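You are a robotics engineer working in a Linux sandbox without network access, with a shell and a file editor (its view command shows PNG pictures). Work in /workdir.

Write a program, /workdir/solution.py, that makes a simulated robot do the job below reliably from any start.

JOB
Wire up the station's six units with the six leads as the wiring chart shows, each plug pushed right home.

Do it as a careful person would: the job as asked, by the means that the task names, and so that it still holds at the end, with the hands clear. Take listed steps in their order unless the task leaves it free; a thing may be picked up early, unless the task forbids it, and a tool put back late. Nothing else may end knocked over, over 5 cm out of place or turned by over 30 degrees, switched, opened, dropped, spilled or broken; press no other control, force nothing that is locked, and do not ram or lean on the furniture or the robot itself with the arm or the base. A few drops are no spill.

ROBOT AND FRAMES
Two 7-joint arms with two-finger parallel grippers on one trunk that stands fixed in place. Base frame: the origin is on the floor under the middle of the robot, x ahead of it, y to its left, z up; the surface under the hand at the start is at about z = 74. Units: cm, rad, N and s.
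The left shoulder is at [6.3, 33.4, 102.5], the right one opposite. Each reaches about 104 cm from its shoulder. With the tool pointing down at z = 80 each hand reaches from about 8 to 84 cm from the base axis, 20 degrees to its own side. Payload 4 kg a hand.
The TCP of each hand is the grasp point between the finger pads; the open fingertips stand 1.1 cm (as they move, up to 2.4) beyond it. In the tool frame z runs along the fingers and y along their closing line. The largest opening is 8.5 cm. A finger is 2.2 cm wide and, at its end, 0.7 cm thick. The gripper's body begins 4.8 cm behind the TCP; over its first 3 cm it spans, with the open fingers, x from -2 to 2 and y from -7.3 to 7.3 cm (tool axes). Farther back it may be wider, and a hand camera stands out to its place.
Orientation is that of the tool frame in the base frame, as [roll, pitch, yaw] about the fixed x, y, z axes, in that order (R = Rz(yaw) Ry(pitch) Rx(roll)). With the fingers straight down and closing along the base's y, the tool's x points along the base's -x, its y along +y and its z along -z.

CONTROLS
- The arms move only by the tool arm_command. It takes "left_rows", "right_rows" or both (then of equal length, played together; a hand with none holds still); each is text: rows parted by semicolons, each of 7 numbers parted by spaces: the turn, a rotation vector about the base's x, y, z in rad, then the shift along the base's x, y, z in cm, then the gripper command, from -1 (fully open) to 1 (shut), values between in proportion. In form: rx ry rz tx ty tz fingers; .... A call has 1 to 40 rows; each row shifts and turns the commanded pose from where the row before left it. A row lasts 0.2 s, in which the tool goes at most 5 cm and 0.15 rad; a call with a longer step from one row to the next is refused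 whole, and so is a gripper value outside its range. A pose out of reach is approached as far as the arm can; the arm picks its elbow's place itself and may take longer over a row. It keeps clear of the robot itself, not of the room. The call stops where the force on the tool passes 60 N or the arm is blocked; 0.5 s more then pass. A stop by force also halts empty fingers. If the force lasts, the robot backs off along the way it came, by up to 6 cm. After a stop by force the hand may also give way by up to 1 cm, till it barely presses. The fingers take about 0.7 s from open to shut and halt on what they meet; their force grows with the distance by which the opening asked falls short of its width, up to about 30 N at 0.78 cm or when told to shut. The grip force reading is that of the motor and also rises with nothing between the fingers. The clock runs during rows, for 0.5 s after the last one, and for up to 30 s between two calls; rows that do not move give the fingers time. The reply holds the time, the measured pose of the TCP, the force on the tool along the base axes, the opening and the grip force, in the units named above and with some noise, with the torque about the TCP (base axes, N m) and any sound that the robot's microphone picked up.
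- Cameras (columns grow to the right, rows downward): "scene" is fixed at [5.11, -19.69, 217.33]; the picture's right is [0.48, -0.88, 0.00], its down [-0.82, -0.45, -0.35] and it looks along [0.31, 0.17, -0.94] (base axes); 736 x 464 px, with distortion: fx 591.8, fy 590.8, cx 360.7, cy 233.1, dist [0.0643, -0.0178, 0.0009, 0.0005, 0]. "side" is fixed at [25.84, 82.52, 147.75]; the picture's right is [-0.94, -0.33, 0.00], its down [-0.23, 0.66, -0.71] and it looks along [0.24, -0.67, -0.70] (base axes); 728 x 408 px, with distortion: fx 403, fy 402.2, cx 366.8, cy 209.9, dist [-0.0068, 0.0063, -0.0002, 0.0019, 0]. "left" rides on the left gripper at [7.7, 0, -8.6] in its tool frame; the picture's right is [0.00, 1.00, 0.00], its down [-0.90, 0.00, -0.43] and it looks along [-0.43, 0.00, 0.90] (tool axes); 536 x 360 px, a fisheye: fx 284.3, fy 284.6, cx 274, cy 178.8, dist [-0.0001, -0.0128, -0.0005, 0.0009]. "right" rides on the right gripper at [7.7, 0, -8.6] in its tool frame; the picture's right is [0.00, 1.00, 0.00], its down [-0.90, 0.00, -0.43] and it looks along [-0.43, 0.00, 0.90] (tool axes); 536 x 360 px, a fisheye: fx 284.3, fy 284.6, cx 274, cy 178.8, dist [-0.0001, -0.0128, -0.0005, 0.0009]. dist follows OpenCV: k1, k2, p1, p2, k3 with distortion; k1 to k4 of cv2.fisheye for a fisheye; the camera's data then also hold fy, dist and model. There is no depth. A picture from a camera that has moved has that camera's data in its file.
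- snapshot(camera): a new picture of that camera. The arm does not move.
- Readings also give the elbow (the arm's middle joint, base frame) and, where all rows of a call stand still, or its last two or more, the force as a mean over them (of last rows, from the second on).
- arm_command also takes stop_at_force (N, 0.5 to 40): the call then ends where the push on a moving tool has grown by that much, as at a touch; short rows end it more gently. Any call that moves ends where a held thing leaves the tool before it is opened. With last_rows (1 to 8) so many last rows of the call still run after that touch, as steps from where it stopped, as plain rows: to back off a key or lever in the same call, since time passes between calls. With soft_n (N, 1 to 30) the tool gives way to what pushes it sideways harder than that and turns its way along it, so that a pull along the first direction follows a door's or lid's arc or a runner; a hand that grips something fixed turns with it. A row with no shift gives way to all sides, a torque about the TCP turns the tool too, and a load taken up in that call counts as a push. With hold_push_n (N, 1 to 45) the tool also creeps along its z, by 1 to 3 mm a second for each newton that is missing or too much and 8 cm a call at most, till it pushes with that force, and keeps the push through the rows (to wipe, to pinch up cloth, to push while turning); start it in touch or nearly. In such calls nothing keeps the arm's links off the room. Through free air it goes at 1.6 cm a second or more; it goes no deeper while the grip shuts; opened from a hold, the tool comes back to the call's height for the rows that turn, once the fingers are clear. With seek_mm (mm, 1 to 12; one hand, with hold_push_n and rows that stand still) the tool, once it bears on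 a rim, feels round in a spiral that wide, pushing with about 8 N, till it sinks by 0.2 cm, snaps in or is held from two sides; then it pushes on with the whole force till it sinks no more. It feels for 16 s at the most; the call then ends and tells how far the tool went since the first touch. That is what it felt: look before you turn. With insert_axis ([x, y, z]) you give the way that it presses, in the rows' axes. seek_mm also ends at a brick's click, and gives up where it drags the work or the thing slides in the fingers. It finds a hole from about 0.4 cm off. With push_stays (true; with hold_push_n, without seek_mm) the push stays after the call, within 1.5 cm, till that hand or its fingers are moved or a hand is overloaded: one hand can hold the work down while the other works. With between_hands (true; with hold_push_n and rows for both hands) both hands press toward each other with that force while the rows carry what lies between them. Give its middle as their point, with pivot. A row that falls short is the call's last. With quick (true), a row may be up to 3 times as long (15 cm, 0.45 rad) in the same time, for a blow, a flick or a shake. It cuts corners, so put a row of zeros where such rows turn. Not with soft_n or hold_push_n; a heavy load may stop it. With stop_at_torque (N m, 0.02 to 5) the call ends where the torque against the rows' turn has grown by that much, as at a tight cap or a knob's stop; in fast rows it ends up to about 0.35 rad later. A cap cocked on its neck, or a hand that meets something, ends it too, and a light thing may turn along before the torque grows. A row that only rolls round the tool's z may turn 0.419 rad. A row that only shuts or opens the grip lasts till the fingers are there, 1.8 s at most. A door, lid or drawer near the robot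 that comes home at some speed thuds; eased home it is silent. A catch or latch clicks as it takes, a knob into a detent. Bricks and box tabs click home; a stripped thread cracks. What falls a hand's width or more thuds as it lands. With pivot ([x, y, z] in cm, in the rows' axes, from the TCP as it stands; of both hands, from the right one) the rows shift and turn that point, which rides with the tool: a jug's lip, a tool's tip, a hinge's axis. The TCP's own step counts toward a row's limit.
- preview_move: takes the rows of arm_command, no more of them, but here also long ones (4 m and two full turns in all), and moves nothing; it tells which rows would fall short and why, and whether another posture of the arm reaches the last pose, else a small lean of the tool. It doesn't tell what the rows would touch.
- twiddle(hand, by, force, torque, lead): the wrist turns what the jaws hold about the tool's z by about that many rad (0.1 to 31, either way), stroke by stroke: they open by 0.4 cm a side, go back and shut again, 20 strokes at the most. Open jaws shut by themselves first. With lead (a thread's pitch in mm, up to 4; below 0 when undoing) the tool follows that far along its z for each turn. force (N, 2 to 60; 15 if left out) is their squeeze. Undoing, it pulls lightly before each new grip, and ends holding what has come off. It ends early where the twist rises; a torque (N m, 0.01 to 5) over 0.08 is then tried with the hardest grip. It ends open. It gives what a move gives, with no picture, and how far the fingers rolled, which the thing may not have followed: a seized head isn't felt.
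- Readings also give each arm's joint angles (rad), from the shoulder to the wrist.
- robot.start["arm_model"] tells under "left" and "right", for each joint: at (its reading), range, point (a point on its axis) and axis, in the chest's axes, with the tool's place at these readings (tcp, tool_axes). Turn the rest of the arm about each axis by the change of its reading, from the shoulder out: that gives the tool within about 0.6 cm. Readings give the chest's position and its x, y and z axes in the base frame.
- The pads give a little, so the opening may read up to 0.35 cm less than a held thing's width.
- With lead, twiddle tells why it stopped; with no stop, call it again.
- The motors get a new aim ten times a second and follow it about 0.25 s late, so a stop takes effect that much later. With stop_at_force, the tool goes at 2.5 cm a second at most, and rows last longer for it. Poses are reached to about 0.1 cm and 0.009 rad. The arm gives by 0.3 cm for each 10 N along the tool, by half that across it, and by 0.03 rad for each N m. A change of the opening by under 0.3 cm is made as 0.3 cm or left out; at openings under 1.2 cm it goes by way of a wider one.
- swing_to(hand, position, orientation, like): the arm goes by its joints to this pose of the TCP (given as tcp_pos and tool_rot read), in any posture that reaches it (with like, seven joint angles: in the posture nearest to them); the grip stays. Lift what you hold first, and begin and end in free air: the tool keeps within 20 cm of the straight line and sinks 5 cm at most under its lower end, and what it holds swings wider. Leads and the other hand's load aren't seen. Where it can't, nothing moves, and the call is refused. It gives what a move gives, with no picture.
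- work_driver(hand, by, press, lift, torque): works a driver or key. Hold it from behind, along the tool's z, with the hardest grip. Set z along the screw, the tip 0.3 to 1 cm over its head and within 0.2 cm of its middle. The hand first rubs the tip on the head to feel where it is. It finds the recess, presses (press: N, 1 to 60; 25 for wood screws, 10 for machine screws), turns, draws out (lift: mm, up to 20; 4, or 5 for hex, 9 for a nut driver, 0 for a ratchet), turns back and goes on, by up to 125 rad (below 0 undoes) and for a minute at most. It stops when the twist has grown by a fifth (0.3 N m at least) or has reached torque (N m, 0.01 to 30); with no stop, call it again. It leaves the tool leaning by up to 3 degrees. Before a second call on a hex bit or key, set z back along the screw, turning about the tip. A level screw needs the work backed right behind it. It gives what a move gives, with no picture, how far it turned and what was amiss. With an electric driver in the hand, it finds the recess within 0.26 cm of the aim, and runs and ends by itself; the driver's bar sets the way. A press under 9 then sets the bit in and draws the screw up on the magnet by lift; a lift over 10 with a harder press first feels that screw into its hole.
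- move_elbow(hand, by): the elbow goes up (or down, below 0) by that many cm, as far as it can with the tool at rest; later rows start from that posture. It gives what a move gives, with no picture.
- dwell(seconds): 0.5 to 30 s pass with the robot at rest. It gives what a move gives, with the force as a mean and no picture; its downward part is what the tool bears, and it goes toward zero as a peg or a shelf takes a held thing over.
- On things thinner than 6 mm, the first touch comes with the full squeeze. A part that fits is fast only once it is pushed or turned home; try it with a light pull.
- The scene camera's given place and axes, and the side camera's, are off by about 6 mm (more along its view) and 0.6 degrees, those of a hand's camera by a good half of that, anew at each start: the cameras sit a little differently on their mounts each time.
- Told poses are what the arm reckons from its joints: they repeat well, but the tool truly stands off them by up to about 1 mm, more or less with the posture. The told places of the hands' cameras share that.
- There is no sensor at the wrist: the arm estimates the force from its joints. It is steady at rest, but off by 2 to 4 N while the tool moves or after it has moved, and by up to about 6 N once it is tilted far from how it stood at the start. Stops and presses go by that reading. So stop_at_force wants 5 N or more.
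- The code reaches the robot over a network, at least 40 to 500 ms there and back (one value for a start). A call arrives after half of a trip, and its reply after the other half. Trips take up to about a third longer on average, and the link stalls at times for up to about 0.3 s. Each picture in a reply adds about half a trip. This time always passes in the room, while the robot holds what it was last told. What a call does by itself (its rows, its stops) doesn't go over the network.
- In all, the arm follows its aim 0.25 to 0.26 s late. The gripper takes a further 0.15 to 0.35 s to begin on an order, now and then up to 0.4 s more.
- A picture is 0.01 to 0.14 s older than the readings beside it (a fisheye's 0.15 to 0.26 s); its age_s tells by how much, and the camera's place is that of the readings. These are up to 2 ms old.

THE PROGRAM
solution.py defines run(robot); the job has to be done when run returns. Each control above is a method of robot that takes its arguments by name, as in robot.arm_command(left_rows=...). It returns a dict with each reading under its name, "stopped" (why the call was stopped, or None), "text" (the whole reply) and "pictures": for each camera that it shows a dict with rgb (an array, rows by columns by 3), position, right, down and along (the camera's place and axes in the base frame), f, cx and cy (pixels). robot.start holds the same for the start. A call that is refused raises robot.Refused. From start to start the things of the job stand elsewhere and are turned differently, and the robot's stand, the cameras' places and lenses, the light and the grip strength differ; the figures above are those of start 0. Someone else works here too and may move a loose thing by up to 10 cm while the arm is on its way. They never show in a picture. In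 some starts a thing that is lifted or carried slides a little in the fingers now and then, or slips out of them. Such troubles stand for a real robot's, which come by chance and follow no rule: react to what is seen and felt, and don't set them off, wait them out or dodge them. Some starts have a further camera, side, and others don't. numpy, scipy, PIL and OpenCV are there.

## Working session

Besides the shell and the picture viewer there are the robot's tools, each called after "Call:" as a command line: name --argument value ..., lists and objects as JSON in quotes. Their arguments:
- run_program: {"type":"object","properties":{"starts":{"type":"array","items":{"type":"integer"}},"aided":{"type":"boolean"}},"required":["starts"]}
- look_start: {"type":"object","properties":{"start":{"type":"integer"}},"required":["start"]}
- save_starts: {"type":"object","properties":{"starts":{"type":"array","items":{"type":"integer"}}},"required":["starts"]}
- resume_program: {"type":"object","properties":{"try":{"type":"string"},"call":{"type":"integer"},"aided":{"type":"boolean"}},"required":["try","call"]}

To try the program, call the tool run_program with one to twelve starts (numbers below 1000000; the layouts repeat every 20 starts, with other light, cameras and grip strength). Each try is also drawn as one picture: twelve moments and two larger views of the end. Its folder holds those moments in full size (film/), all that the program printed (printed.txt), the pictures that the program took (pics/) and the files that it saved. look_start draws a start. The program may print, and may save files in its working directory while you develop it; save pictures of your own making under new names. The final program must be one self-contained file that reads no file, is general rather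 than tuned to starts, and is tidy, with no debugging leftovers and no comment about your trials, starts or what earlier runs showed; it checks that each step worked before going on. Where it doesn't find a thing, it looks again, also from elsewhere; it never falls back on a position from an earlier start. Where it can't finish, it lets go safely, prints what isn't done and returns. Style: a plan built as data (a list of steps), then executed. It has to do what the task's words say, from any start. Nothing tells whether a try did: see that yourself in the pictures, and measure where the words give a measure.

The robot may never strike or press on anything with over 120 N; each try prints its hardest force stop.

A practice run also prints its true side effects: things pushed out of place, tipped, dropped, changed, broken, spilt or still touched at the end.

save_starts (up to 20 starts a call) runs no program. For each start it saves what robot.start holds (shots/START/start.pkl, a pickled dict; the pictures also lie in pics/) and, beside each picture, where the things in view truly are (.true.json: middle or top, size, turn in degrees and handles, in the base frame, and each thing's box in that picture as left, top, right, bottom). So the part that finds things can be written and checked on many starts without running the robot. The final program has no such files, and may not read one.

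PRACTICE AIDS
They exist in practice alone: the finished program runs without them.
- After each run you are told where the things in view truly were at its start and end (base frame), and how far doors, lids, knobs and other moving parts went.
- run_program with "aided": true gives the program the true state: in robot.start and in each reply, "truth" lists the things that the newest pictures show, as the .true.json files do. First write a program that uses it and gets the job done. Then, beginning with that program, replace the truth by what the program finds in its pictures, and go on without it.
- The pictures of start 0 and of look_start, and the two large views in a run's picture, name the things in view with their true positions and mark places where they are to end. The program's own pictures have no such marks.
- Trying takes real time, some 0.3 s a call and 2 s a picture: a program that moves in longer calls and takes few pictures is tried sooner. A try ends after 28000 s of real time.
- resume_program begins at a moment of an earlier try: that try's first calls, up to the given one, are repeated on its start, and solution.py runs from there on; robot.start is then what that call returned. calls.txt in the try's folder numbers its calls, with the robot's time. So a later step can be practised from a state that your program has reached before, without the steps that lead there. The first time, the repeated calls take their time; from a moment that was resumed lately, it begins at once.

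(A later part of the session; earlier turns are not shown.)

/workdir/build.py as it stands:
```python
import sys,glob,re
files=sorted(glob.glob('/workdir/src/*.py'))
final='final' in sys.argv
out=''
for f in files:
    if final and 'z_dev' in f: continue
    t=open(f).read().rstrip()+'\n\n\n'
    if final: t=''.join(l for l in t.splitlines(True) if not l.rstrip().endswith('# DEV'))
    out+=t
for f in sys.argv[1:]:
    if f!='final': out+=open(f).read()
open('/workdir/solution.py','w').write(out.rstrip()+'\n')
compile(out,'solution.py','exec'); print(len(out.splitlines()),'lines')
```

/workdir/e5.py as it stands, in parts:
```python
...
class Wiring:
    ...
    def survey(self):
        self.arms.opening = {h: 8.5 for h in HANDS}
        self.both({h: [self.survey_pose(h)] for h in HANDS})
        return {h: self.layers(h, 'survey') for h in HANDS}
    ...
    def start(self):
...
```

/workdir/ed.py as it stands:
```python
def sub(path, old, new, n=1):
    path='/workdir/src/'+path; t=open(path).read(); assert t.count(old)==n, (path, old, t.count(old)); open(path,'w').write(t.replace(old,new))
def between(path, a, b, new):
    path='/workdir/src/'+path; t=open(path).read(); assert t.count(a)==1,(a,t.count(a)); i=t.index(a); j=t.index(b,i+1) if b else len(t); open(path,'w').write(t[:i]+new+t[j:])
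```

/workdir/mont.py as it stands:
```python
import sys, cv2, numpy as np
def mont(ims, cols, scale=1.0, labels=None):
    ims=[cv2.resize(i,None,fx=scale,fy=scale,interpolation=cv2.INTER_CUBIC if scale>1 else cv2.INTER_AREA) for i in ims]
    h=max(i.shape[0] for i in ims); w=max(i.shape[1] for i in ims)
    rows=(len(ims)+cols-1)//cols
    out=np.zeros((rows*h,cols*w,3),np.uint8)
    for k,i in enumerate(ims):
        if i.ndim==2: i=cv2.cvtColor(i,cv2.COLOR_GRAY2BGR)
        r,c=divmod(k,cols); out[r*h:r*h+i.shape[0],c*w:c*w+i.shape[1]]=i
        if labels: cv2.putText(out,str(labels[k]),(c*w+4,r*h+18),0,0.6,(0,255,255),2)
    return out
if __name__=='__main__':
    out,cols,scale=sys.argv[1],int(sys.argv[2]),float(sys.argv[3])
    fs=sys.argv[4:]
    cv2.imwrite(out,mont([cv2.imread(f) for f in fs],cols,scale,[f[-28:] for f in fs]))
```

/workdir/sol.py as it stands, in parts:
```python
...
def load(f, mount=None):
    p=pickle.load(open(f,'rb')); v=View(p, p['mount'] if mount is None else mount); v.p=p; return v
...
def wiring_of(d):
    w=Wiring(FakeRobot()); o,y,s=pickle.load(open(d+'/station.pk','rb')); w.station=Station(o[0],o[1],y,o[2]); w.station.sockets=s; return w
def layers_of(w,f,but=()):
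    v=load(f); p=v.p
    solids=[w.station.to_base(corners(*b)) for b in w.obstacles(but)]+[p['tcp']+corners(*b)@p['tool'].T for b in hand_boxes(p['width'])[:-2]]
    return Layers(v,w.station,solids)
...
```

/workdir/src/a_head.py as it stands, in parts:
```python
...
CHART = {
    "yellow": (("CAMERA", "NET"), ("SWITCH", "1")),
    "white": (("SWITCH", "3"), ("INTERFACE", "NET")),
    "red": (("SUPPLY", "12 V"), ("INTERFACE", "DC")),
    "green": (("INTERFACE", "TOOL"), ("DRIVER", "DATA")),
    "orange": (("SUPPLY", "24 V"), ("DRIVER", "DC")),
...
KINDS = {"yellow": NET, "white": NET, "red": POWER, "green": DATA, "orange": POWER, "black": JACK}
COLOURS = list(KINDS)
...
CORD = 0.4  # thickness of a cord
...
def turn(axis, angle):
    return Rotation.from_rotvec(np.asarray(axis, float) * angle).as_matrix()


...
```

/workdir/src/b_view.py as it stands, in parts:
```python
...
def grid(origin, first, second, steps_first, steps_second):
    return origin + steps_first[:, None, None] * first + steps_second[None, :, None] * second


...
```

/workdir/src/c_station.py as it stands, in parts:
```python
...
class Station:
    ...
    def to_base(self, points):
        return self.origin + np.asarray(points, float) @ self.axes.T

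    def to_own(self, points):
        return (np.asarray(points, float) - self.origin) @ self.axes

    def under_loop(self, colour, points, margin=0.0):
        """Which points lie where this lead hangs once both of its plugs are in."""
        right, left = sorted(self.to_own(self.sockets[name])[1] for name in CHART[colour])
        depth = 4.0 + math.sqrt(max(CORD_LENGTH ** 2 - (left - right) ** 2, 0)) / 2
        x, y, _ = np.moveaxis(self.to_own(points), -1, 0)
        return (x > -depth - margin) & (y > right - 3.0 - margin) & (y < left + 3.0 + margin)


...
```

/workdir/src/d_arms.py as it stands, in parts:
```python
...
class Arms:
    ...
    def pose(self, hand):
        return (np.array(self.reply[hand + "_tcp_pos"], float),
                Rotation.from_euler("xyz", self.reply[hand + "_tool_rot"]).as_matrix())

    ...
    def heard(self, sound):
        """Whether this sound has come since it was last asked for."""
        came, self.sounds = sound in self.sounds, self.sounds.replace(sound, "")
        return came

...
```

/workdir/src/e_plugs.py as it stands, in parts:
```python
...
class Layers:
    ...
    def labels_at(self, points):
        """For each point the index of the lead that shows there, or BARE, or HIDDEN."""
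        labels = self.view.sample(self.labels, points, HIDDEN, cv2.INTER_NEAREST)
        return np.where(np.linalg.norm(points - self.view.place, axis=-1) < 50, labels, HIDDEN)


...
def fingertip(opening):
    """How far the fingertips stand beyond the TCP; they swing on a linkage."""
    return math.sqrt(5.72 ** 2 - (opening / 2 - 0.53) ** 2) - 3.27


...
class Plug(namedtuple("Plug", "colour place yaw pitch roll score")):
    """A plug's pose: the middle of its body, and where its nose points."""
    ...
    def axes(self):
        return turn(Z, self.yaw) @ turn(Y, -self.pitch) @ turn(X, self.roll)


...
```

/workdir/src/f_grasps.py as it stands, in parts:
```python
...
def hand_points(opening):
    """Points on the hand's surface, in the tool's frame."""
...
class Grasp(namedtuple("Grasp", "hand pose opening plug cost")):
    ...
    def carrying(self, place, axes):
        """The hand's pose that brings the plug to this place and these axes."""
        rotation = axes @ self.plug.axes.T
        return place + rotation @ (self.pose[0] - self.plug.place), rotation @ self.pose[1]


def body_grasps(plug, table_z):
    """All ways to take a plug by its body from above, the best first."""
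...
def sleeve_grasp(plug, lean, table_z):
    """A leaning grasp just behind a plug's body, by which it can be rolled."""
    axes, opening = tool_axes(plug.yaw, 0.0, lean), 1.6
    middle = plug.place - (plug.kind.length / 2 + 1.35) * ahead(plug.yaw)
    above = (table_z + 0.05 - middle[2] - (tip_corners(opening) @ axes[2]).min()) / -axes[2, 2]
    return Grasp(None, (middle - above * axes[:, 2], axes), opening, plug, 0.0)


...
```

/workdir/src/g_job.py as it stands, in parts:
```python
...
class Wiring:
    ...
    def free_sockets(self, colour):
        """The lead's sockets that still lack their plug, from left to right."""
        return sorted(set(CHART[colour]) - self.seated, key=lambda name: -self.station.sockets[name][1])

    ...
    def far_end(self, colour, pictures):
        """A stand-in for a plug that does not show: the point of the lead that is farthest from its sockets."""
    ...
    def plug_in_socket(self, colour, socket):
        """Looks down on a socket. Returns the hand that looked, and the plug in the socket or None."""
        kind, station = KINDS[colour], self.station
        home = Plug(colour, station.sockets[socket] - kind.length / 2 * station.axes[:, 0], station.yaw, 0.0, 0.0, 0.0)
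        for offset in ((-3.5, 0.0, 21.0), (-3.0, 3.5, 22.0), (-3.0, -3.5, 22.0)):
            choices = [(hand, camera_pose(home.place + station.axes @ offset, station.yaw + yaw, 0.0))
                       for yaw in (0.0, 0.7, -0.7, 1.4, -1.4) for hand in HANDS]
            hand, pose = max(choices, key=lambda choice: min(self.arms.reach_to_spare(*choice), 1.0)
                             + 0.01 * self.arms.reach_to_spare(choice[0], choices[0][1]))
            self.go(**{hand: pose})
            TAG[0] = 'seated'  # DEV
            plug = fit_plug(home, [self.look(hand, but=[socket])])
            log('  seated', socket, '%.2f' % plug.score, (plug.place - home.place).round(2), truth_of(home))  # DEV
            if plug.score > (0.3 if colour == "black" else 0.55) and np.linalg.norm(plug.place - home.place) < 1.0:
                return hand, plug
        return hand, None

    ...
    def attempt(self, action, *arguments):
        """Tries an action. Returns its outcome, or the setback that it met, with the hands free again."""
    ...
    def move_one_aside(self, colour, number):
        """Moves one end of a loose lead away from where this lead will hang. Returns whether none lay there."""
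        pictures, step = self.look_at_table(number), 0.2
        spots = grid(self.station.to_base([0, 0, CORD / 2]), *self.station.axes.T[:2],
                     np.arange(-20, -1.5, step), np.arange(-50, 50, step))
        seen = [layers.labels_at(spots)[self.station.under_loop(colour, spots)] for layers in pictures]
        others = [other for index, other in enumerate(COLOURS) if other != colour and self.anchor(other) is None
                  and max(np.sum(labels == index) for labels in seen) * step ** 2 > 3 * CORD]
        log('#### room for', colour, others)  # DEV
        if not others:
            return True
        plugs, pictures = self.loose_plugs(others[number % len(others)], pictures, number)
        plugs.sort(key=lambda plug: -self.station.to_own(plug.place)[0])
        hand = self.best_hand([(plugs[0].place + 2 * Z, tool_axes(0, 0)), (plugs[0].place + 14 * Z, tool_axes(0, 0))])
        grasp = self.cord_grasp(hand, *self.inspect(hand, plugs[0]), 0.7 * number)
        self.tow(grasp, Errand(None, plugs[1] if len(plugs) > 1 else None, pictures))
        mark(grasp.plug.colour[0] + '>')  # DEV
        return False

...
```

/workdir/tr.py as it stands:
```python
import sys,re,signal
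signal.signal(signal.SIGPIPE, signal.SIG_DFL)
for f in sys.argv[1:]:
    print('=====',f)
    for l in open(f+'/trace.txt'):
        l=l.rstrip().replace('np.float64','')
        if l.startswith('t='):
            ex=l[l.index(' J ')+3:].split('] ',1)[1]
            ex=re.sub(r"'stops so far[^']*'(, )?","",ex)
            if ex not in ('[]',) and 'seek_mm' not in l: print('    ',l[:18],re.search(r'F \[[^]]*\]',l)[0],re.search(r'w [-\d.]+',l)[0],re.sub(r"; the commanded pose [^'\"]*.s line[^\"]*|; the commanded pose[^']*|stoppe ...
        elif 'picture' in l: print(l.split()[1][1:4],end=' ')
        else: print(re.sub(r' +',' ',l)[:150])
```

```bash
        """Does the next thing for a lead: puts a plug in, or first moves it or rolls it. Returns which it did."""
        misses, (what, way) = history.count("missed"), remedy(colour, history)
        plugs, pictures = self.loose_plugs(colour, self.look_at_table(misses), misses)
        plug, socket = self.choose_plug(plugs, misses)
        errand = Errand(socket, next((other for other in plugs if other is not plug), None), pictures)
        poses = [(plug.place + 2 * Z, tool_axes(plug.yaw, 0.1)), (plug.place + 14 * Z, tool_axes(0, 0))]
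        if self.body_grasp(plug, socket, HANDS):
            poses.append((self.station.sockets[socket] + 2 * Z, tool_axes(self.station.yaw, 0.15)))
        hand = self.best_hand(poses)
        plug, clutter = self.inspect(hand, plug)
        if what == "roll" and self.station.to_own(plug.place)[0] < -8:
            grasp = sleeve_grasp(plug, -0.35 * way, self.station.origin[2])._replace(hand=hand)
            if self.arms.can_follow(hand, raised(grasp.pose, 12), grasp.pose):
                self.roll_over(grasp, way)
                mark(colour[0] + '@')  # DEV
                return "rolled"
        if what == "put in" and plug.score > 0.55:
            if way:
                plug = plug._replace(place=np.array([*plug.place[:2], self.station.origin[2] + 0.95]),
                                     roll=way * EDGE_ROLL)
            grasp = self.body_grasp(plug, socket, [hand], clutter)
            if grasp and self.arms.can_follow(hand, raised(grasp.pose, 12), grasp.pose):
                log('  body', hand, socket, 'cost %.2f lean %.1f open %.1f' % (grasp.cost, grasp.plug.roll, grasp.opening))  # DEV
                self.put_in(grasp, errand)
                self.check(colour, socket)
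                mark(colour[0] + '+')  # DEV
                return "in" if socket in self.seated else "refused"
        self.tow(self.cord_grasp(hand, plug, clutter, 0.5 * len(history)), errand)
        mark(colour[0] + '~')  # DEV
        return "moved"

    def connect(self, colour):
        """Puts both plugs of a lead in."""
        history, trouble = [], Setback("the plugs cannot be brought to their sockets")
        for _ in range(TRIES):
            if not self.free_sockets(colour):
                return
            outcome = self.attempt(self.advance, colour, history)
            if isinstance(outcome, Setback):
                outcome, trouble = outcome.sort, outcome
            history = [] if outcome == "in" else history + [outcome]
        if self.free_sockets(colour):
            raise trouble

    def check_all(self):
        """Looks at every plug and mends what is amiss, until one round finds all of them home."""
        for _ in range(4):
            self.arms.heard("pop")
            amiss = [colour for colour, sockets in CHART.items() for socket in sockets
                     if socket not in self.seated or self.attempt(self.check, colour, socket) is not True]
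            if not amiss:
                return
            mark('amiss %s' % amiss)  # DEV
            for colour in dict.fromkeys(amiss):
                self.attempt(self.connect, colour)
        raise Setback("not seen to be right home: " + ", ".join(amiss))


Step = namedtuple("Step", "title action arguments vital")


def make_plan():
    plan = [Step("get the arms ready", Wiring.get_ready, (), True),
            Step("find the station", Wiring.find_station, (), True),
            Step("feel the table's height", Wiring.feel_table, (), True),
            Step("measure the sockets", Wiring.measure_sockets, (), True)]
    for colour in ("yellow", "white", "green", "orange", "black", "red"):
        plan += [Step("make room for the %s lead" % colour, Wiring.make_room, (colour,), False),
                 Step("connect the %s lead" % colour, Wiring.connect, (colour,), False)]
    return plan + [Step("check every plug", Wiring.check_all, (), False),
                   Step("take the hands away", Wiring.go, (), False)]


def run(robot):
    wiring = Wiring(robot)
    for step in make_plan():
        try:
            step.action(wiring, *step.arguments)
        except TimeUp: print('TIME UP'); wiring.go(); break  # DEV
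        except (Setback, robot.Refused) as error:
            print("Could not %s: %s." % (step.title, error))
            wiring.let_go()
            if step.vital:
                break
    missing = ["%s in %s %s" % (colour, *name) for colour, names in CHART.items() for name in names
               if name not in wiring.seated]
    print("Not plugged in: " + ", ".join(missing) if missing else "All twelve plugs are in.")
    print('t', wiring.arms.reply['t'])  # DEV
E
python3 - <<'E'
from ed import *
sub('z_dev.py','import pickle, time\n','import pickle, time, traceback\nclass TimeUp(Exception): pass\n')
E
python3 build.py
```

```text
      2 "stopped in row N (left hand): the force on the tool changed by as much as was asked; the commanded pose now lies on the row's line, as far along as t"
     12 "stopped in row N (left hand): the force on the tool changed by as much as was asked; the commanded pose now lies on the row's line, as far along as th"
      2 "stopped in row N (right hand): the force on the tool changed by as much as was asked; the commanded pose now lies on the row's line, as far along as "
      5 'stopped in row N (left hand): it sank and bears again, or is held from two sides; the commanded pose is now the measured one'
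     10 'stopped in row N (right hand): it sank and bears again, or is held from two sides; the commanded pose is now the measured one'
1454 lines
```

```bash
cd /workdir && python3 - <<'E'
from ed import *
between('g_job.py','''            self.arms.heard("pop")
            amiss''','''            if not amiss''','''            self.arms.heard("pop")
            doubtful = [colour for colour, sockets in CHART.items() for socket in sockets
                        if socket in self.seated and self.attempt(self.check, colour, socket) is not True]
            amiss = [colour for colour in CHART if colour in doubtful or self.free_sockets(colour)]
''')
sub('g_job.py','for colour in dict.fromkeys(amiss):','for colour in amiss:')
sub('g_job.py','''            if plug.score > (0.3 if colour == "black" else 0.55) and np.linalg.norm(plug.place - home.place) < 1.0:
''','''            if (plug.score > (0.3 if colour == "black" else 0.55) and np.linalg.norm(plug.place - home.place) < 1.0
                    and abs(plug.yaw - home.yaw) < 0.3):
''')
E
cat > t15.py <<'E'
exec(open('sol.py').read())
for d in ('007_start0','007_start1','007_start4','007_start12','007_start13'):
    d='runs/'+d; w=wiring_of(d); fs=sorted(glob.glob(d+'/*survey.pkl'))
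    for k in (2,len(fs)-2):
        pics=[layers_of(w,f) for f in fs[k:k+2]]; step=0.2
        spots=grid(w.station.to_base([0,0,0.2]),*w.station.axes.T[:2],np.arange(-20,-1.5,step),np.arange(-50,50,step)); o=''
        for c in COLOURS:
            seen=[L.labels_at(spots)[w.station.under_loop(c,spots)] for L in pics]
            o+=' | %s:'%c[0]+' '.join('%s%.1f'%(x[0],max((s==i).sum() for s in seen)*step**2) for i,x in enumerate(COLOURS) if x!=c and max((s==i).sum() for s in seen)>0)
        print(d[9:],k,o)
    print([ (c,w.station.to_own(w.far_end(c,pics).place).round(1)) for c in ('black','white')])
p=Plug('yellow',np.array([40,20,74.95]),0.5,0,0.45,0.9); g=body_grasps(p,74); print(len(g),[(round(x.cost,2),round(x.plug.roll,2),x.opening) for x in g[:3]])
p=Plug('green',np.array([40,20,74.95]),0.5,0,-0.45,0.9); g=body_grasps(p,74); print(len(g),[(round(x.cost,2),round(x.plug.roll,2),x.opening) for x in g[:3]])
for c in ('yellow','green'):
    p=Plug(c,np.array([40,20,74+KINDS[c].height/2]),0.0,0,0,0.9); g=sleeve_grasp(p,-0.35,74); print(g.pose[0], 'bite',fingertip(0.76)-(p.place-g.pose[0])@g.pose[1][:,2])
    r=g.carrying(np.array([40,20,75.5]),p.axes@turn(X,1.1)); print((r[0]+hand_points(1.6)@r[1].T)[:,2].min())
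E
python3 t15.py && python3 build.py
```

```text
start0 2  | y:w9.8 r13.0 o0.0 | w:y11.7 r3.0 o0.2 b0.4 | r:w14.6 g6.2 b8.1 | g:w10.0 b2.9 | o:g14.8 b1.6 | b:w0.2 g13.5 o8.8
start0 100  | y: | w: | r:w11.8 g12.4 o0.2 | g:y0.3 w5.3 r11.1 o11.5 | o:y0.3 w0.2 r5.3 g10.4 b1.0 | b:o4.2
[('black', array([-12.6, -27.9,   0.5])), ('white', array([-9. ,  3.5,  0.7]))]
start1 2  | y: | w:y10.4 | r:g8.8 | g: | o:w0.3 g6.1 | b:w0.0 g10.6
start1 26  | y: | w: | r:w5.3 g8.0 o0.3 | g:y0.1 r12.1 o11.1 | o:y0.1 g9.8 b5.8 | b:o1.5
[('black', array([-14.6, -13.4,   0.5])), ('white', array([-10. ,   9. ,   0.7]))]
start4 2  | y: | w:y10.2 | r:y9.5 w3.2 g11.1 | g:y5.6 w2.0 b0.0 | o:w0.4 g12.5 b9.0 | b:g11.1
start4 28  | y: | w: | r:w5.6 g11.0 o0.4 | g:y0.0 r13.2 o9.7 | o:y0.0 w0.4 g9.9 b7.1 | b:o0.3
[('black', array([-14.5, -34.6,   0.5])), ('white', array([-10.2,   8.6,   0.7]))]
start12 2  | y:w8.2 | w:y10.7 | r:y11.3 w19.1 g12.4 o2.5 | g:y8.4 w2.1 o13.7 | o:y0.1 g11.3 | b:y0.1 w1.0 g9.8 o11.6
start12 150  | y:w11.6 b0.4 | w: | r:w0.5 g10.4 o0.1 | g:y0.2 r12.9 o10.5 | o:y0.2 g11.0 | b:o3.6
[('black', array([-15.2, -39.2,   0.5])), ('white', array([-11.4,  25.7,   0.7]))]
start13 2  | y:w11.8 | w:y9.1 | r:w11.4 g11.5 o5.8 | g:y0.1 o4.0 | o:y0.1 g11.2 | b:y0.9 w1.2 g7.5 o13.0
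start13 156  | y:w5.6 | w: | r:g11.2 o0.0 | g:r12.8 o10.4 | o:r0.2 g10.7 | b:o1.6
[('black', array([-15. , -39.7,   0.5])), ('white', array([-21.7,  21.2,   0.7]))]
105 [(np.float64(1.05), 0.45, 2.9), (np.float64(1.07), 0.45, 2.9), (np.float64(1.14), 0.45, 2.3)]
60 [(np.float64(1.22), -0.45, 2.5), (np.float64(1.31), -0.35, 3.0999999999999996), (np.float64(1.48), -0.35, 2.5)]
[37.25  20.801 76.894] bite 0.11231433716739048
74.33042471062247
[37.15  20.856 76.894] bite -0.047366690340140405
74.44726154102007
1456 lines
```

```bash
cd /workdir && python3 - <<'E'
from ed import *
sub('g_job.py','> 3 * CORD]','> 4 * CORD]')
sub('g_job.py','-0.35 * way','-0.25 * way')
E
python3 build.py
```

```text
1456 lines
```

Call:
run_program --starts '[0,7,12,13,3,6,17,18]' --aided true

```text
start 0: the program ran to its end; ended at 777 s after 473 calls; force stops 0; side effects: none; picture: runs/008_start0/film.png
truly, at the start (base frame, cm): yellow lead middle [51.6, 29.4, 74.5]; yellow plug middle [55.4, 45.3, 74.7], turned -8.0 degrees; yellow plug middle [50.6, 13.1, 74.7], turned 172.0 degrees; white lead middle [48.4, 14.3, 74.3]; white plug middle [47.9, 30.5, 74.8], turned 6.0 degrees; white plug middle [51.9, -1.7, 74.7], turned -173.0 degrees; red lead middle [44.7, 35.8, 74.2]; red plug middle [38.6, 50.4, 74.6], turned 23.0 degrees; red plug middle [51.2, 21.0, 74.6], turned -157.0 degrees; green lead middle [46.8, -26.3, 74.2]; green plug middle [44.0, -10.6, 74.5], turned 10.0 degrees; green plug middle [49.4, -42.1, 74.5], turned -170.0 degrees; orange lead middle [40.0, -19.9, 74.2]; orange plug middle [38.4, -4.0, 74.6], turned 6.0 degrees; orange plug middle [41.6, -35.8, 74.6], turned -174.0 degrees; black lead middle [39.3, -17.7, 74.3]
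truly, at the end (base frame, cm): yellow lead middle [46.8, 32.1, 76.9]; yellow plug middle [55.5, 36.5, 78.0], turned -90.0 degrees; yellow plug middle [55.5, 26.5, 78.0], turned -90.0 degrees; white lead middle [47.1, 14.2, 76.0]; white plug middle [55.5, 18.5, 78.1], turned -90.0 degrees; white plug middle [55.6, 9.3, 78.0], turned -90.0 degrees; red lead middle [47.2, -1.6, 76.3]; red plug middle [55.3, 5.0, 78.0], turned -90.0 degrees; red plug middle [55.3, -8.7, 78.1], turned -90.0 degrees; green lead middle [48.8, -10.8, 76.9]; green plug middle [55.2, 0.7, 78.0], turned -90.0 degrees; green plug middle [55.2, -22.5, 78.0], turned -90.0 degrees; orange lead middle [47.1, -21.3, 76.8]; orange plug middle [55.3, -13.3, 78.0], turned -90.0 degrees; orange plug middle [55.3, -26.5, 78.0], turned -90.0 degrees; black lead middle [46.6, -36.1, 76.7]
w> w> r> y+ y+ w+ w+ b> g+ g+ o+ o+ b+ b+ r+ r+ All twelve plugs are in.
t 776.5

start 7: the program ran to its end; ended at 831 s after 523 calls; force stops 0; side effects: none; picture: runs/008_start7/film.png
truly, at the start (base frame, cm): yellow lead middle [50.5, 32.3, 74.4]; yellow plug middle [57.5, 46.7, 74.7], turned -20.0 degrees; yellow plug middle [46.6, 16.1, 74.7], turned 160.0 degrees; white lead middle [33.5, 21.6, 74.3]; white plug middle [36.5, 36.8, 74.7], turned 10.0 degrees; white plug middle [24.9, 8.5, 74.7], turned 146.0 degrees; red lead middle [33.9, 11.0, 74.4]; red plug middle [28.8, 26.0, 74.6], turned 17.0 degrees; red plug middle [39.5, -4.1, 74.6], turned -163.0 degrees; green lead middle [43.3, -18.9, 74.2]; green plug middle [47.2, -3.5, 74.5], turned -14.0 degrees; green plug middle [39.2, -34.4, 74.5], turned 165.0 degrees; orange lead middle [43.8, -31.2, 74.2]; orange plug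 middle [47.7, -15.7, 74.6], turned -14.0 degrees; orange plug middle [39.9, -46.7, 74.6], turned 166.0 degrees; black lead middle [27.9, -17.7, 74.2]
truly, at the end (base frame, cm): yellow lead middle [42.0, 33.5, 77.1]; yellow plug middle [50.5, 36.5, 78.1], turned -90.0 degrees; yellow plug middle [50.5, 26.5, 78.0], turned -90.0 degrees; white lead middle [42.1, 12.3, 76.0]; white plug middle [50.5, 18.5, 78.0], turned -89.0 degrees; white plug middle [50.5, 9.2, 78.0], turned -88.0 degrees; red lead middle [43.0, 0.4, 76.3]; red plug middle [50.3, 5.0, 78.0], turned -90.0 degrees; red plug middle [50.3, -8.7, 78.0], turned -90.0 degrees; green lead middle [43.8, -10.9, 76.8]; green plug middle [50.2, 0.7, 78.0], turned -90.0 degrees; green plug middle [50.2, -22.5, 78.0], turned -91.0 degrees; orange lead middle [42.2, -21.3, 76.6]; orange plug middle [50.3, -13.3, 78.0], turned -90.0 degrees; orange plug middle [50.3, -26.5, 78.0], turned -90.0 degrees; black lead middle [41.7, -36.9, 76.6]
w> y~ y+ y+ !(lead caught or slipped) r> w~ w+ w+ o> g+ g+ o+ o+ b+ b+ r+ r+ All twelve plugs are in.
t 831.3

start 12: the program ran to its end; ended at 912 s after 495 calls; force stops 0; side effects: none; picture: runs/008_start12/film.png
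truly, at the start (base frame, cm): yellow lead middle [61.5, 2.7, 74.3]; yellow plug middle [63.3, 18.8, 74.7], turned -7.0 degrees; yellow plug middle [59.5, -13.4, 74.7], turned 171.0 degrees; white lead middle [56.6, -4.5, 74.3]; white plug middle [59.5, 11.3, 74.7], turned -12.0 degrees; white plug middle [54.2, -20.5, 74.7], turned 170.0 degrees; red lead middle [46.1, 6.0, 74.2]; red plug middle [46.3, 21.9, 74.6], turned 0.0 degrees; red plug middle [46.2, -10.1, 74.6], turned 180.0 degrees; green lead middle [60.4, -33.4, 74.2]; green plug middle [63.5, -17.7, 74.5], turned -7.0 degrees; green plug middle [59.6, -49.3, 74.5], turned 173.0 degrees; orange lead middle [63.1, -42.8, 74.2]; orange plug middle [62.3, -26.9, 74.6], turned 3.0 degrees; orange plug middle [64.0, -58.8, 74.6], turned -177.0 degrees; black lead middle [42.5, -33.8, 74.2]
truly, at the end (base frame, cm): yellow lead middle [56.9, 17.9, 76.6]; yellow plug middle [65.5, 21.5, 78.0], turned -90.0 degrees; yellow plug middle [65.5, 11.5, 78.0], turned -90.0 degrees; white lead middle [57.1, -0.6, 76.0]; white plug middle [65.5, 3.5, 78.0], turned -90.0 degrees; white plug middle [65.6, -5.7, 78.0], turned -90.0 degrees; red lead middle [57.0, -16.4, 76.6]; red plug middle [65.3, -10.0, 78.0], turned -90.0 degrees; red plug middle [65.3, -23.7, 78.0], turned -90.0 degrees; green lead middle [58.8, -25.9, 76.9]; green plug middle [65.3, -14.3, 78.0], turned -90.0 degrees; green plug middle [65.3, -37.5, 78.0], turned -90.0 degrees; orange lead middle [57.1, -36.2, 76.6]; orange plug middle [65.3, -28.3, 78.0], turned -90.0 degrees; orange plug middle [65.3, -41.5, 78.0], turned -90.0 degrees; black lead middle [56.7, -51.9, 76.6]
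w> y+ y+ w+ w+ !(came down on something) o> o> g+ g~ g+ o+ o+ b+ b+ r+ r+ All twelve plugs are in.
t 912.1

start 13: the program ran to its end; ended at 756 s after 472 calls; force stops 0; side effects: none; picture: runs/008_start13/film.png
truly, at the start (base frame, cm): yellow lead middle [66.6, 31.7, 74.3]; yellow plug middle [70.9, 47.4, 74.7], turned -15.0 degrees; yellow plug middle [62.3, 16.1, 74.7], turned 165.0 degrees; white lead middle [57.6, 17.0, 74.3]; white plug middle [55.9, 33.1, 74.7], turned 6.0 degrees; white plug middle [59.6, 0.8, 74.7], turned -174.0 degrees; red lead middle [49.1, 32.4, 74.2]; red plug middle [51.5, 48.1, 74.6], turned -8.0 degrees; red plug middle [47.0, 16.4, 74.6], turned 172.0 degrees; green lead middle [63.0, -18.2, 74.2]; green plug middle [65.7, -2.5, 74.5], turned -10.0 degrees; green plug middle [60.2, -34.0, 74.5], turned 170.0 degrees; orange lead middle [60.1, -25.1, 74.7]; orange plug middle [58.2, -9.2, 74.6], turned 7.0 degrees; orange plug middle [62.0, -40.9, 74.6], turned -174.0 degrees; black lead middle [47.5, -16.3, 74.2]
truly, at the end (base frame, cm): yellow lead middle [62.0, 32.9, 76.6]; yellow plug middle [70.5, 36.5, 78.0], turned -90.0 degrees; yellow plug middle [70.5, 26.5, 78.0], turned -90.0 degrees; white lead middle [62.0, 14.5, 76.4]; white plug middle [70.5, 18.5, 78.0], turned -90.0 degrees; white plug middle [70.5, 9.3, 78.0], turned -90.0 degrees; red lead middle [62.0, -1.4, 76.6]; red plug middle [70.3, 5.0, 78.0], turned -90.0 degrees; red plug middle [70.3, -8.7, 78.0], turned -90.0 degrees; green lead middle [63.8, -10.9, 77.1]; green plug middle [70.2, 0.7, 78.0], turned -89.0 degrees; green plug middle [70.2, -22.5, 78.0], turned -90.0 degrees; orange lead middle [62.1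, -21.2, 77.3]; orange plug middle [70.3, -13.3, 78.0], turned -90.0 degrees; orange plug middle [70.3, -26.5, 78.0], turned -90.0 degrees; black lead middle [61.7, -37.0, 76.6]
w> w> y+ y+ w+ w+ o> g+ g+ o+ o+ b+ b+ r+ r+ All twelve plugs are in.
t 756.4

start 3: the program ran to its end; ended at 2 s after 2 calls; force stops 0; side effects: none; picture: runs/008_start3/film.png
truly, at the start (base frame, cm): yellow lead middle [64.6, 22.4, 74.3]; yellow plug middle [68.7, 38.1, 74.7], turned -15.0 degrees; yellow plug middle [60.5, 6.7, 74.7], turned 165.0 degrees; white lead middle [49.8, 16.6, 74.3]; white plug middle [53.7, 32.4, 74.7], turned -13.0 degrees; white plug middle [46.2, 0.7, 74.7], turned 167.0 degrees; red lead middle [47.8, 27.0, 74.2]; red plug middle [50.4, 42.7, 74.6], turned -9.0 degrees; red plug middle [45.6, 11.1, 74.6], turned 171.0 degrees; green lead middle [62.2, -22.1, 74.2]; green plug middle [59.8, -6.4, 74.5], turned 9.0 degrees; green plug middle [64.6, -37.9, 74.5], turned -171.0 degrees; orange lead middle [66.2, -33.6, 74.5]; orange plug middle [68.7, -17.6, 74.6], turned -5.0 degrees; orange plug middle [65.6, -49.4, 74.6], turned 175.0 degrees; black lead middle [48.9, -23.0, 74.2]
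truly, at the end (base frame, cm): yellow lead middle [64.6, 22.4, 74.3]; yellow plug middle [68.7, 38.1, 74.7], turned -15.0 degrees; yellow plug middle [60.5, 6.7, 74.7], turned 165.0 degrees; white lead middle [49.8, 16.6, 74.3]; white plug middle [53.7, 32.4, 74.7], turned -13.0 degrees; white plug middle [46.2, 0.7, 74.7], turned 167.0 degrees; red lead middle [47.8, 27.0, 74.2]; red plug middle [50.4, 42.7, 74.6], turned -9.0 degrees; red plug middle [45.6, 11.1, 74.6], turned 171.0 degrees; green lead middle [62.2, -22.1, 74.2]; green plug middle [59.8, -6.4, 74.5], turned 9.0 degrees; green plug middle [64.6, -37.9, 74.5], turned -171.0 degrees; orange lead middle [66.2, -33.6, 74.5]; orange plug middle [68.7, -17.6, 74.6], turned -5.0 degrees; orange plug middle [65.6, -49.4, 74.6], turned 175.0 degrees; black lead middle [48.9, -23.0, 74.2]
Could not get the arms ready: it found no way there; nothing moved.
Not plugged in: yellow in CAMERA NET, yellow in SWITCH 1, white in SWITCH 3, white in INTERFACE NET, red in SUPPLY 12 V, red in INTERFACE DC, green in INTERFACE TOOL, green in DRIVER DATA, orange in SUPPLY 24 V, orange in DRIVER DC, black in DRIVER STOP, black in STOP LAMP IN
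t 1.5

start 6: the program ran to its end; ended at 843 s after 449 calls; force stops 0; side effects: none; picture: runs/008_start6/film.png
truly, at the start (base frame, cm): yellow lead middle [47.1, 3.5, 74.3]; yellow plug middle [45.5, 19.8, 74.7], turned 5.0 degrees; yellow plug middle [48.6, -12.6, 74.7], turned -175.0 degrees; white lead middle [33.0, 2.2, 74.3]; white plug middle [35.0, 18.4, 74.7], turned -8.0 degrees; white plug middle [30.3, -13.8, 74.7], turned 172.0 degrees; red lead middle [30.2, 12.9, 74.2]; red plug middle [30.3, 28.8, 74.6], turned 0.0 degrees; red plug middle [30.4, -3.2, 74.6], turned -180.0 degrees; green lead middle [44.5, -48.1, 74.2]; green plug middle [41.8, -32.4, 74.5], turned 10.0 degrees; green plug middle [47.2, -63.9, 74.5], turned -170.0 degrees; orange lead middle [38.0, -36.8, 74.2]; orange plug middle [45.4, -22.5, 74.6], turned -22.0 degrees; orange plug middle [33.4, -52.1, 74.6], turned 158.0 degrees; black lead middle [29.2, -42.8, 74.2]
truly, at the end (base frame, cm): yellow lead middle [41.9, 12.8, 76.5]; yellow plug middle [50.5, 16.5, 78.0], turned -90.0 degrees; yellow plug middle [50.5, 6.5, 78.0], turned -90.0 degrees; white lead middle [42.0, -5.1, 76.7]; white plug middle [50.5, -1.5, 78.0], turned -90.0 degrees; white plug middle [50.6, -10.7, 78.0], turned -90.0 degrees; red lead middle [42.0, -21.5, 77.0]; red plug middle [50.2, -15.0, 78.1], turned -88.0 degrees; red plug middle [50.3, -28.7, 78.0], turned -90.0 degrees; green lead middle [43.8, -30.8, 77.1]; green plug middle [50.2, -19.3, 78.0], turned -89.0 degrees; green plug middle [50.3, -42.5, 78.0], turned -90.0 degrees; orange lead middle [41.9, -40.7, 76.9]; orange plug middle [50.3, -33.3, 78.0], turned -89.0 degrees; orange plug middle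 [50.3, -46.5, 78.0], turned -90.0 degrees; black lead middle [41.7, -56.9, 76.7]
w> y+ y+ w+ w+ o> g+ g+ o+ o+ b+ b+ r+ r+ All twelve plugs are in.
t 843.1

start 17: the program ran to its end; ended at 836 s after 545 calls; force stops 0; side effects: none; picture: runs/008_start17/film.png
truly, at the start (base frame, cm): yellow lead middle [54.2, 23.1, 74.4]; yellow plug middle [58.9, 38.8, 74.8], turned -16.0 degrees; yellow plug middle [49.6, 7.6, 74.7], turned 164.0 degrees; white lead middle [57.1, 31.2, 74.3]; white plug middle [54.6, 47.2, 74.7], turned 10.0 degrees; white plug middle [60.0, 15.2, 74.7], turned -171.0 degrees; red lead middle [39.4, 25.5, 74.2]; red plug middle [40.6, 41.4, 74.6], turned -4.0 degrees; red plug middle [38.6, 9.5, 74.6], turned 176.0 degrees; green lead middle [57.5, -28.5, 74.2]; green plug middle [57.2, -12.6, 74.5], turned 1.0 degrees; green plug middle [57.6, -44.5, 74.5], turned -179.0 degrees; orange lead middle [38.5, -15.9, 74.4]; orange plug middle [35.7, -0.2, 74.6], turned 11.0 degrees; orange plug middle [41.5, -31.5, 74.6], turned -171.0 degrees; black lead middle [37.0, -27.2, 74.2]
truly, at the end (base frame, cm): yellow lead middle [55.0, 22.9, 77.3]; yellow plug middle [60.5, 31.5, 78.0], turned -89.0 degrees; yellow plug middle [60.5, 21.5, 78.0], turned -90.0 degrees; white lead middle [54.1, 11.1, 75.9]; white plug middle [60.6, 13.5, 78.0], turned -90.0 degrees; white plug middle [60.5, 4.3, 78.0], turned -90.0 degrees; red lead middle [52.0, -6.5, 76.7]; red plug middle [60.3, 0.0, 78.0], turned -90.0 degrees; red plug middle [60.3, -13.7, 78.0], turned -90.0 degrees; green lead middle [53.9, -15.7, 76.9]; green plug middle [60.2, -4.3, 78.0], turned -89.0 degrees; green plug middle [60.2, -27.5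, 78.0], turned -90.0 degrees; orange lead middle [52.2, -26.4, 76.7]; orange plug middle [60.3, -18.3, 78.0], turned -90.0 degrees; orange plug middle [60.3, -31.5, 78.0], turned -90.0 degrees; black lead middle [51.7, -42.0, 76.6]
w> w> y+ y+ w+ w+ g~ g+ g+ o+ o~ o+ b+ b+ r+ r+ amiss ['white'] All twelve plugs are in.
t 835.9

start 18: the program ran to its end; ended at 731 s after 454 calls; force stops 0; side effects: none; picture: runs/008_start18/film.png
truly, at the start (base frame, cm): yellow lead middle [57.0, 15.0, 74.3]; yellow plug middle [59.0, 31.2, 74.7], turned -7.0 degrees; yellow plug middle [55.1, -1.1, 74.7], turned 173.0 degrees; white lead middle [60.7, 32.8, 74.3]; white plug middle [59.6, 49.0, 74.7], turned 5.0 degrees; white plug middle [62.2, 16.6, 74.7], turned -175.0 degrees; red lead middle [40.9, 12.8, 74.2]; red plug middle [41.8, 28.6, 74.6], turned -2.0 degrees; red plug middle [40.5, -3.3, 74.6], turned 178.0 degrees; green lead middle [59.2, -10.5, 74.2]; green plug middle [62.5, 5.0, 74.5], turned -12.0 degrees; green plug middle [55.8, -26.2, 74.5], turned 168.0 degrees; orange lead middle [58.1, -28.3, 74.2]; orange plug middle [62.7, -13.0, 74.6], turned -17.0 degrees; orange plug middle [53.5, -43.6, 74.6], turned 163.0 degrees; black lead middle [45.2, -27.0, 74.2]
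truly, at the end (base frame, cm): yellow lead middle [57.0, 32.8, 76.4]; yellow plug middle [65.5, 36.5, 78.0], turned -90.0 degrees; yellow plug middle [65.6, 26.5, 78.0], turned -90.0 degrees; white lead middle [57.3, 14.5, 76.3]; white plug middle [65.5, 18.5, 78.0], turned -90.0 degrees; white plug middle [65.5, 9.3, 78.0], turned -90.0 degrees; red lead middle [57.0, -1.4, 76.7]; red plug middle [65.3, 5.0, 78.0], turned -90.0 degrees; red plug middle [65.3, -8.7, 78.0], turned -90.0 degrees; green lead middle [58.8, -10.9, 76.9]; green plug middle [65.2, 0.7, 78.0], turned -90.0 degrees; green plug middle [65.3, -22.5, 78.0], turned -90.0 degrees; orange lead middle [57.1, -21.2, 76.7]; orange plug middle [65.3, -13.3, 78.0], turned -90.0 degrees; orange plug middle [65.3, -26.5, 78.0], turned -90.0 degrees; black lead middle [56.7, -37.0, 76.6]
w> w> y+ y+ w+ w+ o> g+ g+ o+ o+ b+ b+ r+ r+ All twelve plugs are in.
t 730.5
```

```bash
cd /workdir && cp -r src old/src_008 && cat runs/008_start3/calls.txt | cut -c1-300; cat runs/008_start3/trace.txt | cut -c1-400; python3 - <<'E'
import pickle,numpy as np
for s in range(20):
    r=pickle.load(open('/workdir/shots/%d/start.pkl'%s,'rb'))
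    print(s,*[(np.round(r[h+'_tcp_pos']).astype(int).tolist(),np.round(r[h+'_joint angles'],1).tolist()) for h in ('left','right')],r['chest position'])
m=r['arm_model']['right']; print(m['range'])
E
```

```text
1 1.5 s arm_command
t=1.5 left n=4 d=[-0.0, 0.0, -0.0, -13.01, 0.0, -1.56] o=8.50  -> [38.01, 36.4, 107.95] [-3.142, 0.003, -3.141] F [-0.1, -1.1, -0.4] T [0.03, -0.15, -0.05] w 8.51 gf 0.1 J [1.2, 0.0, 1.3, 1.8, -0.0, 1.4, -3.0] []
0 ([48, 38, 109], [0.7, 0.4, 1.2, 1.4, -0.4, 1.5, -2.7]) ([45, -9, 103], [0.2, 0.4, -0.5, 1.4, 0.2, 1.3, 2.4]) [-0.02, -0.02, 102.5]
1 ([44, 14, 109], [0.1, 0.3, -0.5, 1.4, 0.2, 1.5, 2.5]) ([49, -23, 105], [-0.5, 0.6, -1.1, 1.4, 0.5, 1.5, 2.5]) [0.01, -0.02, 102.47]
2 ([48, 26, 101], [-0.3, 0.4, -0.7, 1.6, 0.3, 1.3, 2.7]) ([44, -14, 106], [-0.0, 0.4, -0.7, 1.5, 0.2, 1.4, 2.4]) [0.01, -0.0, 102.48]
3 ([51, 36, 110], [0.6, 0.5, 1.2, 1.3, -0.4, 1.6, -2.7]) ([52, -15, 103], [-0.0, 0.6, -0.7, 1.3, 0.4, 1.4, 2.5]) [0.01, -0.01, 102.5]
4 ([45, 9, 108], [0.3, 0.4, -0.4, 1.3, 0.1, 1.5, 2.5]) ([41, -35, 108], [2.0, -0.7, 1.3, 1.6, 0.6, 1.7, 2.5]) [-0.01, -0.01, 102.46]
5 ([42, 18, 110], [-0.1, 0.2, -0.6, 1.5, 0.1, 1.5, 2.6]) ([42, -18, 110], [-0.2, 0.3, -0.8, 1.5, 0.2, 1.5, 2.5]) [0.0, 0.0, 102.46]
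6 ([54, 6, 110], [0.4, 0.6, -0.4, 0.8, 0.2, 1.7, 2.5]) ([46, -40, 105], [0.7, 0.4, 1.2, 1.6, -0.3, 1.4, -2.6]) [-0.0, -0.0, 102.49]
7 ([40, 23, 111], [-0.4, 0.2, -0.8, 1.5, 0.1, 1.5, 2.7]) ([43, -15, 108], [-0.1, 0.3, -0.7, 1.5, 0.2, 1.4, 2.5]) [-0.01, 0.01, 102.46]
8 ([44, 31, 107], [-0.8, 0.5, -1.4, 1.5, 0.5, 1.5, 2.6]) ([44, -13, 106], [0.0, 0.4, -0.7, 1.5, 0.2, 1.4, 2.5]) [-0.0, -0.0, 102.48]
9 ([45, 7, 110], [0.4, 0.4, -0.3, 1.2, 0.1, 1.5, 2.4]) ([40, -22, 111], [-0.7, 0.3, -1.3, 1.5, 0.3, 1.5, 2.5]) [-0.0, -0.01, 102.48]
10 ([43, 15, 108], [0.1, 0.3, -0.5, 1.4, 0.1, 1.5, 2.6]) ([47, -27, 108], [-0.7, 0.6, -1.4, 1.4, 0.6, 1.6, 2.4]) [-0.01, -0.02, 102.49]
11 ([51, 18, 103], [-0.3, 0.6, -1.1, 1.4, 0.6, 1.5, 2.4]) ([52, -36, 104], [0.6, 0.5, 1.1, 1.4, -0.4, 1.5, -2.7]) [-0.01, 0.01, 102.49]
12 ([45, 10, 104], [0.2, 0.4, -0.5, 1.4, 0.2, 1.4, 2.4]) ([47, -27, 108], [-0.7, 0.5, -1.3, 1.4, 0.5, 1.6, 2.5]) [-0.0, 0.0, 102.48]
13 ([45, 30, 107], [-0.6, 0.3, -0.8, 1.5, 0.2, 1.4, 2.8]) ([45, -8, 107], [0.3, 0.4, -0.4, 1.3, 0.1, 1.5, 2.4]) [0.01, 0.0, 102.48]
14 ([45, 30, 106], [-0.8, 0.5, -1.3, 1.5, 0.5, 1.5, 2.6]) ([54, -8, 101], [0.3, 0.6, -0.4, 1.2, 0.2, 1.4, 2.5]) [-0.0, 0.0, 102.48]
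15 ([47, 28, 103], [-0.4, 0.4, -0.8, 1.6, 0.3, 1.3, 2.7]) ([45, -10, 109], [0.2, 0.4, -0.4, 1.3, 0.2, 1.5, 2.5]) [0.0, 0.01, 102.47]
16 ([41, 21, 111], [0.0, 0.2, -0.4, 1.5, 0.1, 1.5, 2.7]) ([43, -17, 110], [-0.2, 0.3, -0.9, 1.4, 0.3, 1.5, 2.5]) [0.01, 0.0, 102.49]
17 ([47, 27, 109], [-0.6, 0.5, -1.2, 1.4, 0.4, 1.6, 2.6]) ([45, -11, 111], [0.2, 0.4, -0.5, 1.3, 0.2, 1.6, 2.5]) [-0.02, 0.01, 102.47]
18 ([47, 28, 101], [-0.3, 0.3, -0.6, 1.6, 0.2, 1.2, 2.8]) ([45, -11, 108], [0.2, 0.4, -0.5, 1.3, 0.2, 1.5, 2.5]) [0.02, 0.0, 102.47]
19 ([42, 19, 111], [0.0, 0.2, -0.4, 1.5, 0.1, 1.5, 2.7]) ([44, -12, 110], [0.1, 0.3, -0.6, 1.3, 0.2, 1.5, 2.5]) [-0.0, 0.0, 102.48]
[[-3.05433, 3.05433], [-2.19911, 2.19911], [-3.05433, 3.05433], [0.03491, 2.53073], [-3.05433, 3.05433], [-2.04204, 2.04204], [-3.05433, 3.05433]]
```

```bash
cd /workdir && python3 tr.py runs/008_start17 | sed 's/ err \[.*tilt/ tilt/' | grep -v "down\|held" | cut -c1-140 | tail -42 | head -24; python3 tr.py runs/008_start7 | grep -B8 SETBACK | cut -c1-150;  python3 tr.py runs/008_start12 | grep -B8 SETBACK | cut -c1-150; for s in 0 7 12 13 6 17 18; do echo $s $(grep -c "as was asked" runs/008_start$s/trace.txt) $(grep -c "  push" runs/008_start$s/trace.txt) $(grep -c thud runs/008_start$s/trace.txt) $(grep -c "out of reach" runs/008_start$s/trace.txt); done
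```

```text
121  seated ('DRIVER', 'STOP') 0.57 [ 0.19 -0.06 0. ]
122 123 #### room for red []
124 125 ## red [([-23.3, 15.9], -1.63, 0.88), ([-20.3, 47.2], 1.74, 0.88)]
126 127  fit 0.85 0.87 tilt 90 size [1.2, 1.2, 5.0]
 body right ('SUPPLY', '12 V') cost 0.00 lean 0.0 open 2.6
128  width 1.21
129  seek True [ 0.16 -0.04 0.18]
130  seated ('SUPPLY', '12 V') 0.94 [0.21 0.01 0. ] tilt 90 size [1.2, 1.2, 5.0]
131 132 ## red [([-20.6, 14.8], 1.92, 0.87)]
133 134  fit 0.89 0.89 tilt 90 size [1.2, 1.2, 5.0]
 body right ('INTERFACE', 'DC') cost 0.00 lean 0.0 open 2.6
135  width 1.21
136  seek True [ 0.2 -0.04 0.03]
137  seated ('INTERFACE', 'DC') 0.93 [0.12 0.01 0. ] tilt 89 size [1.2, 1.2, 5.0]
138  seated ('CAMERA', 'NET') 0.95 [ 0.09 -0.03 0. ] tilt 90 size [1.5, 1.4, 5.1]
139  seated ('SWITCH', '1') 0.94 [0.06 0.03 0. ] tilt 90 size [1.5, 1.4, 5.1]
140  seated ('SWITCH', '3') 0.94 [0.08 0.03 0. ] tilt 89 size [1.5, 1.4, 5.1]
141  seated ('INTERFACE', 'NET') 0.93 [-0.46 0.04 0. ] tilt 89 size [1.5, 1.4, 5.1]
142  width 1.52
     t=787.2 left n=15  F [-3.5, -2.6, 1.8] w 1.52 ['heard: snap', "row 10: the force "]
 pressed True
143  seated ('INTERFACE', 'NET') 0.93 [ 0.04 -0.01 0. ] tilt 90 size [1.5, 1.4, 5.1]
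144  seated ('SUPPLY', '12 V') 0.94 [0.24 0.08 0. ] tilt 90 size [1.2, 1.2, 5.0]
145  seated ('INTERFACE', 'DC') 0.93 [0.18 0.07 0. ] tilt 89 size [1.2, 1.2, 5.0]
040  seek True [0.02 0.06 0.04]
041  seated ('CAMERA', 'NET') 0.95 [ 0.03 -0.02 0. ] err [-0.28 0.11 -0.1 ] yaw 0.00 pitch 0.00 tilt 89 size [1.5, 1.4, 5.1]
042 043 #### room for white ['red']
## red [([-23.0, 27.3], 1.86, 0.88), ([-12.3, -2.4], -1.28, 0.86)]
044 045  fit 0.89 0.89 err [-0.03 -0.05 0.01] yaw -0.01 pitch 0.00 tilt 90 size [1.2, 1.2, 5.0]
 cord right cost 0.55 open 1.8 [-13.2 0.3 2.4] yaw -1.27
 down [ 0.03 -0.01 0.02]
046  width 0.64
 SETBACK Setback('the lead caught or slipped')
049  seated ('INTERFACE', 'NET') 0.94 [0.21 0.06 0. ] err [-0.36 -0.02 -0.03] yaw 0.00 pitch 0.00 tilt 90 size [1.5, 1.4, 5.1]
050 051 #### room for green ['orange']
## orange [([-4.4, -10.5], 1.62, 0.87), ([-2.7, -42.4], -1.5, 0.87)]
052 053  fit 0.89 0.89 err [ 0.08 -0.02 -0.03] yaw 0.01 pitch 0.00 tilt 90 size [1.2, 1.2, 5.0]
 cord right cost 5.78 open 4.3 [ -3.9 -41.5 2.1] yaw 0.71
     t=340.3 right n=10 F [-0.6, -1.7, 1.4] w 4.33 ["row 10: the force "]
     t=341.7 right n=3  F [-1.4, -0.9, 1.7] w 4.33 ["row 3: the force "]
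 down [0.07 0.01 1.22]
 SETBACK Setback('the fingers came down on something')
0 5 1 0 0
7 6 1 0 0
12 8 1 0 1
13 6 0 0 0
6 9 2 0 0
17 12 1 0 0
18 6 0 0 0
```

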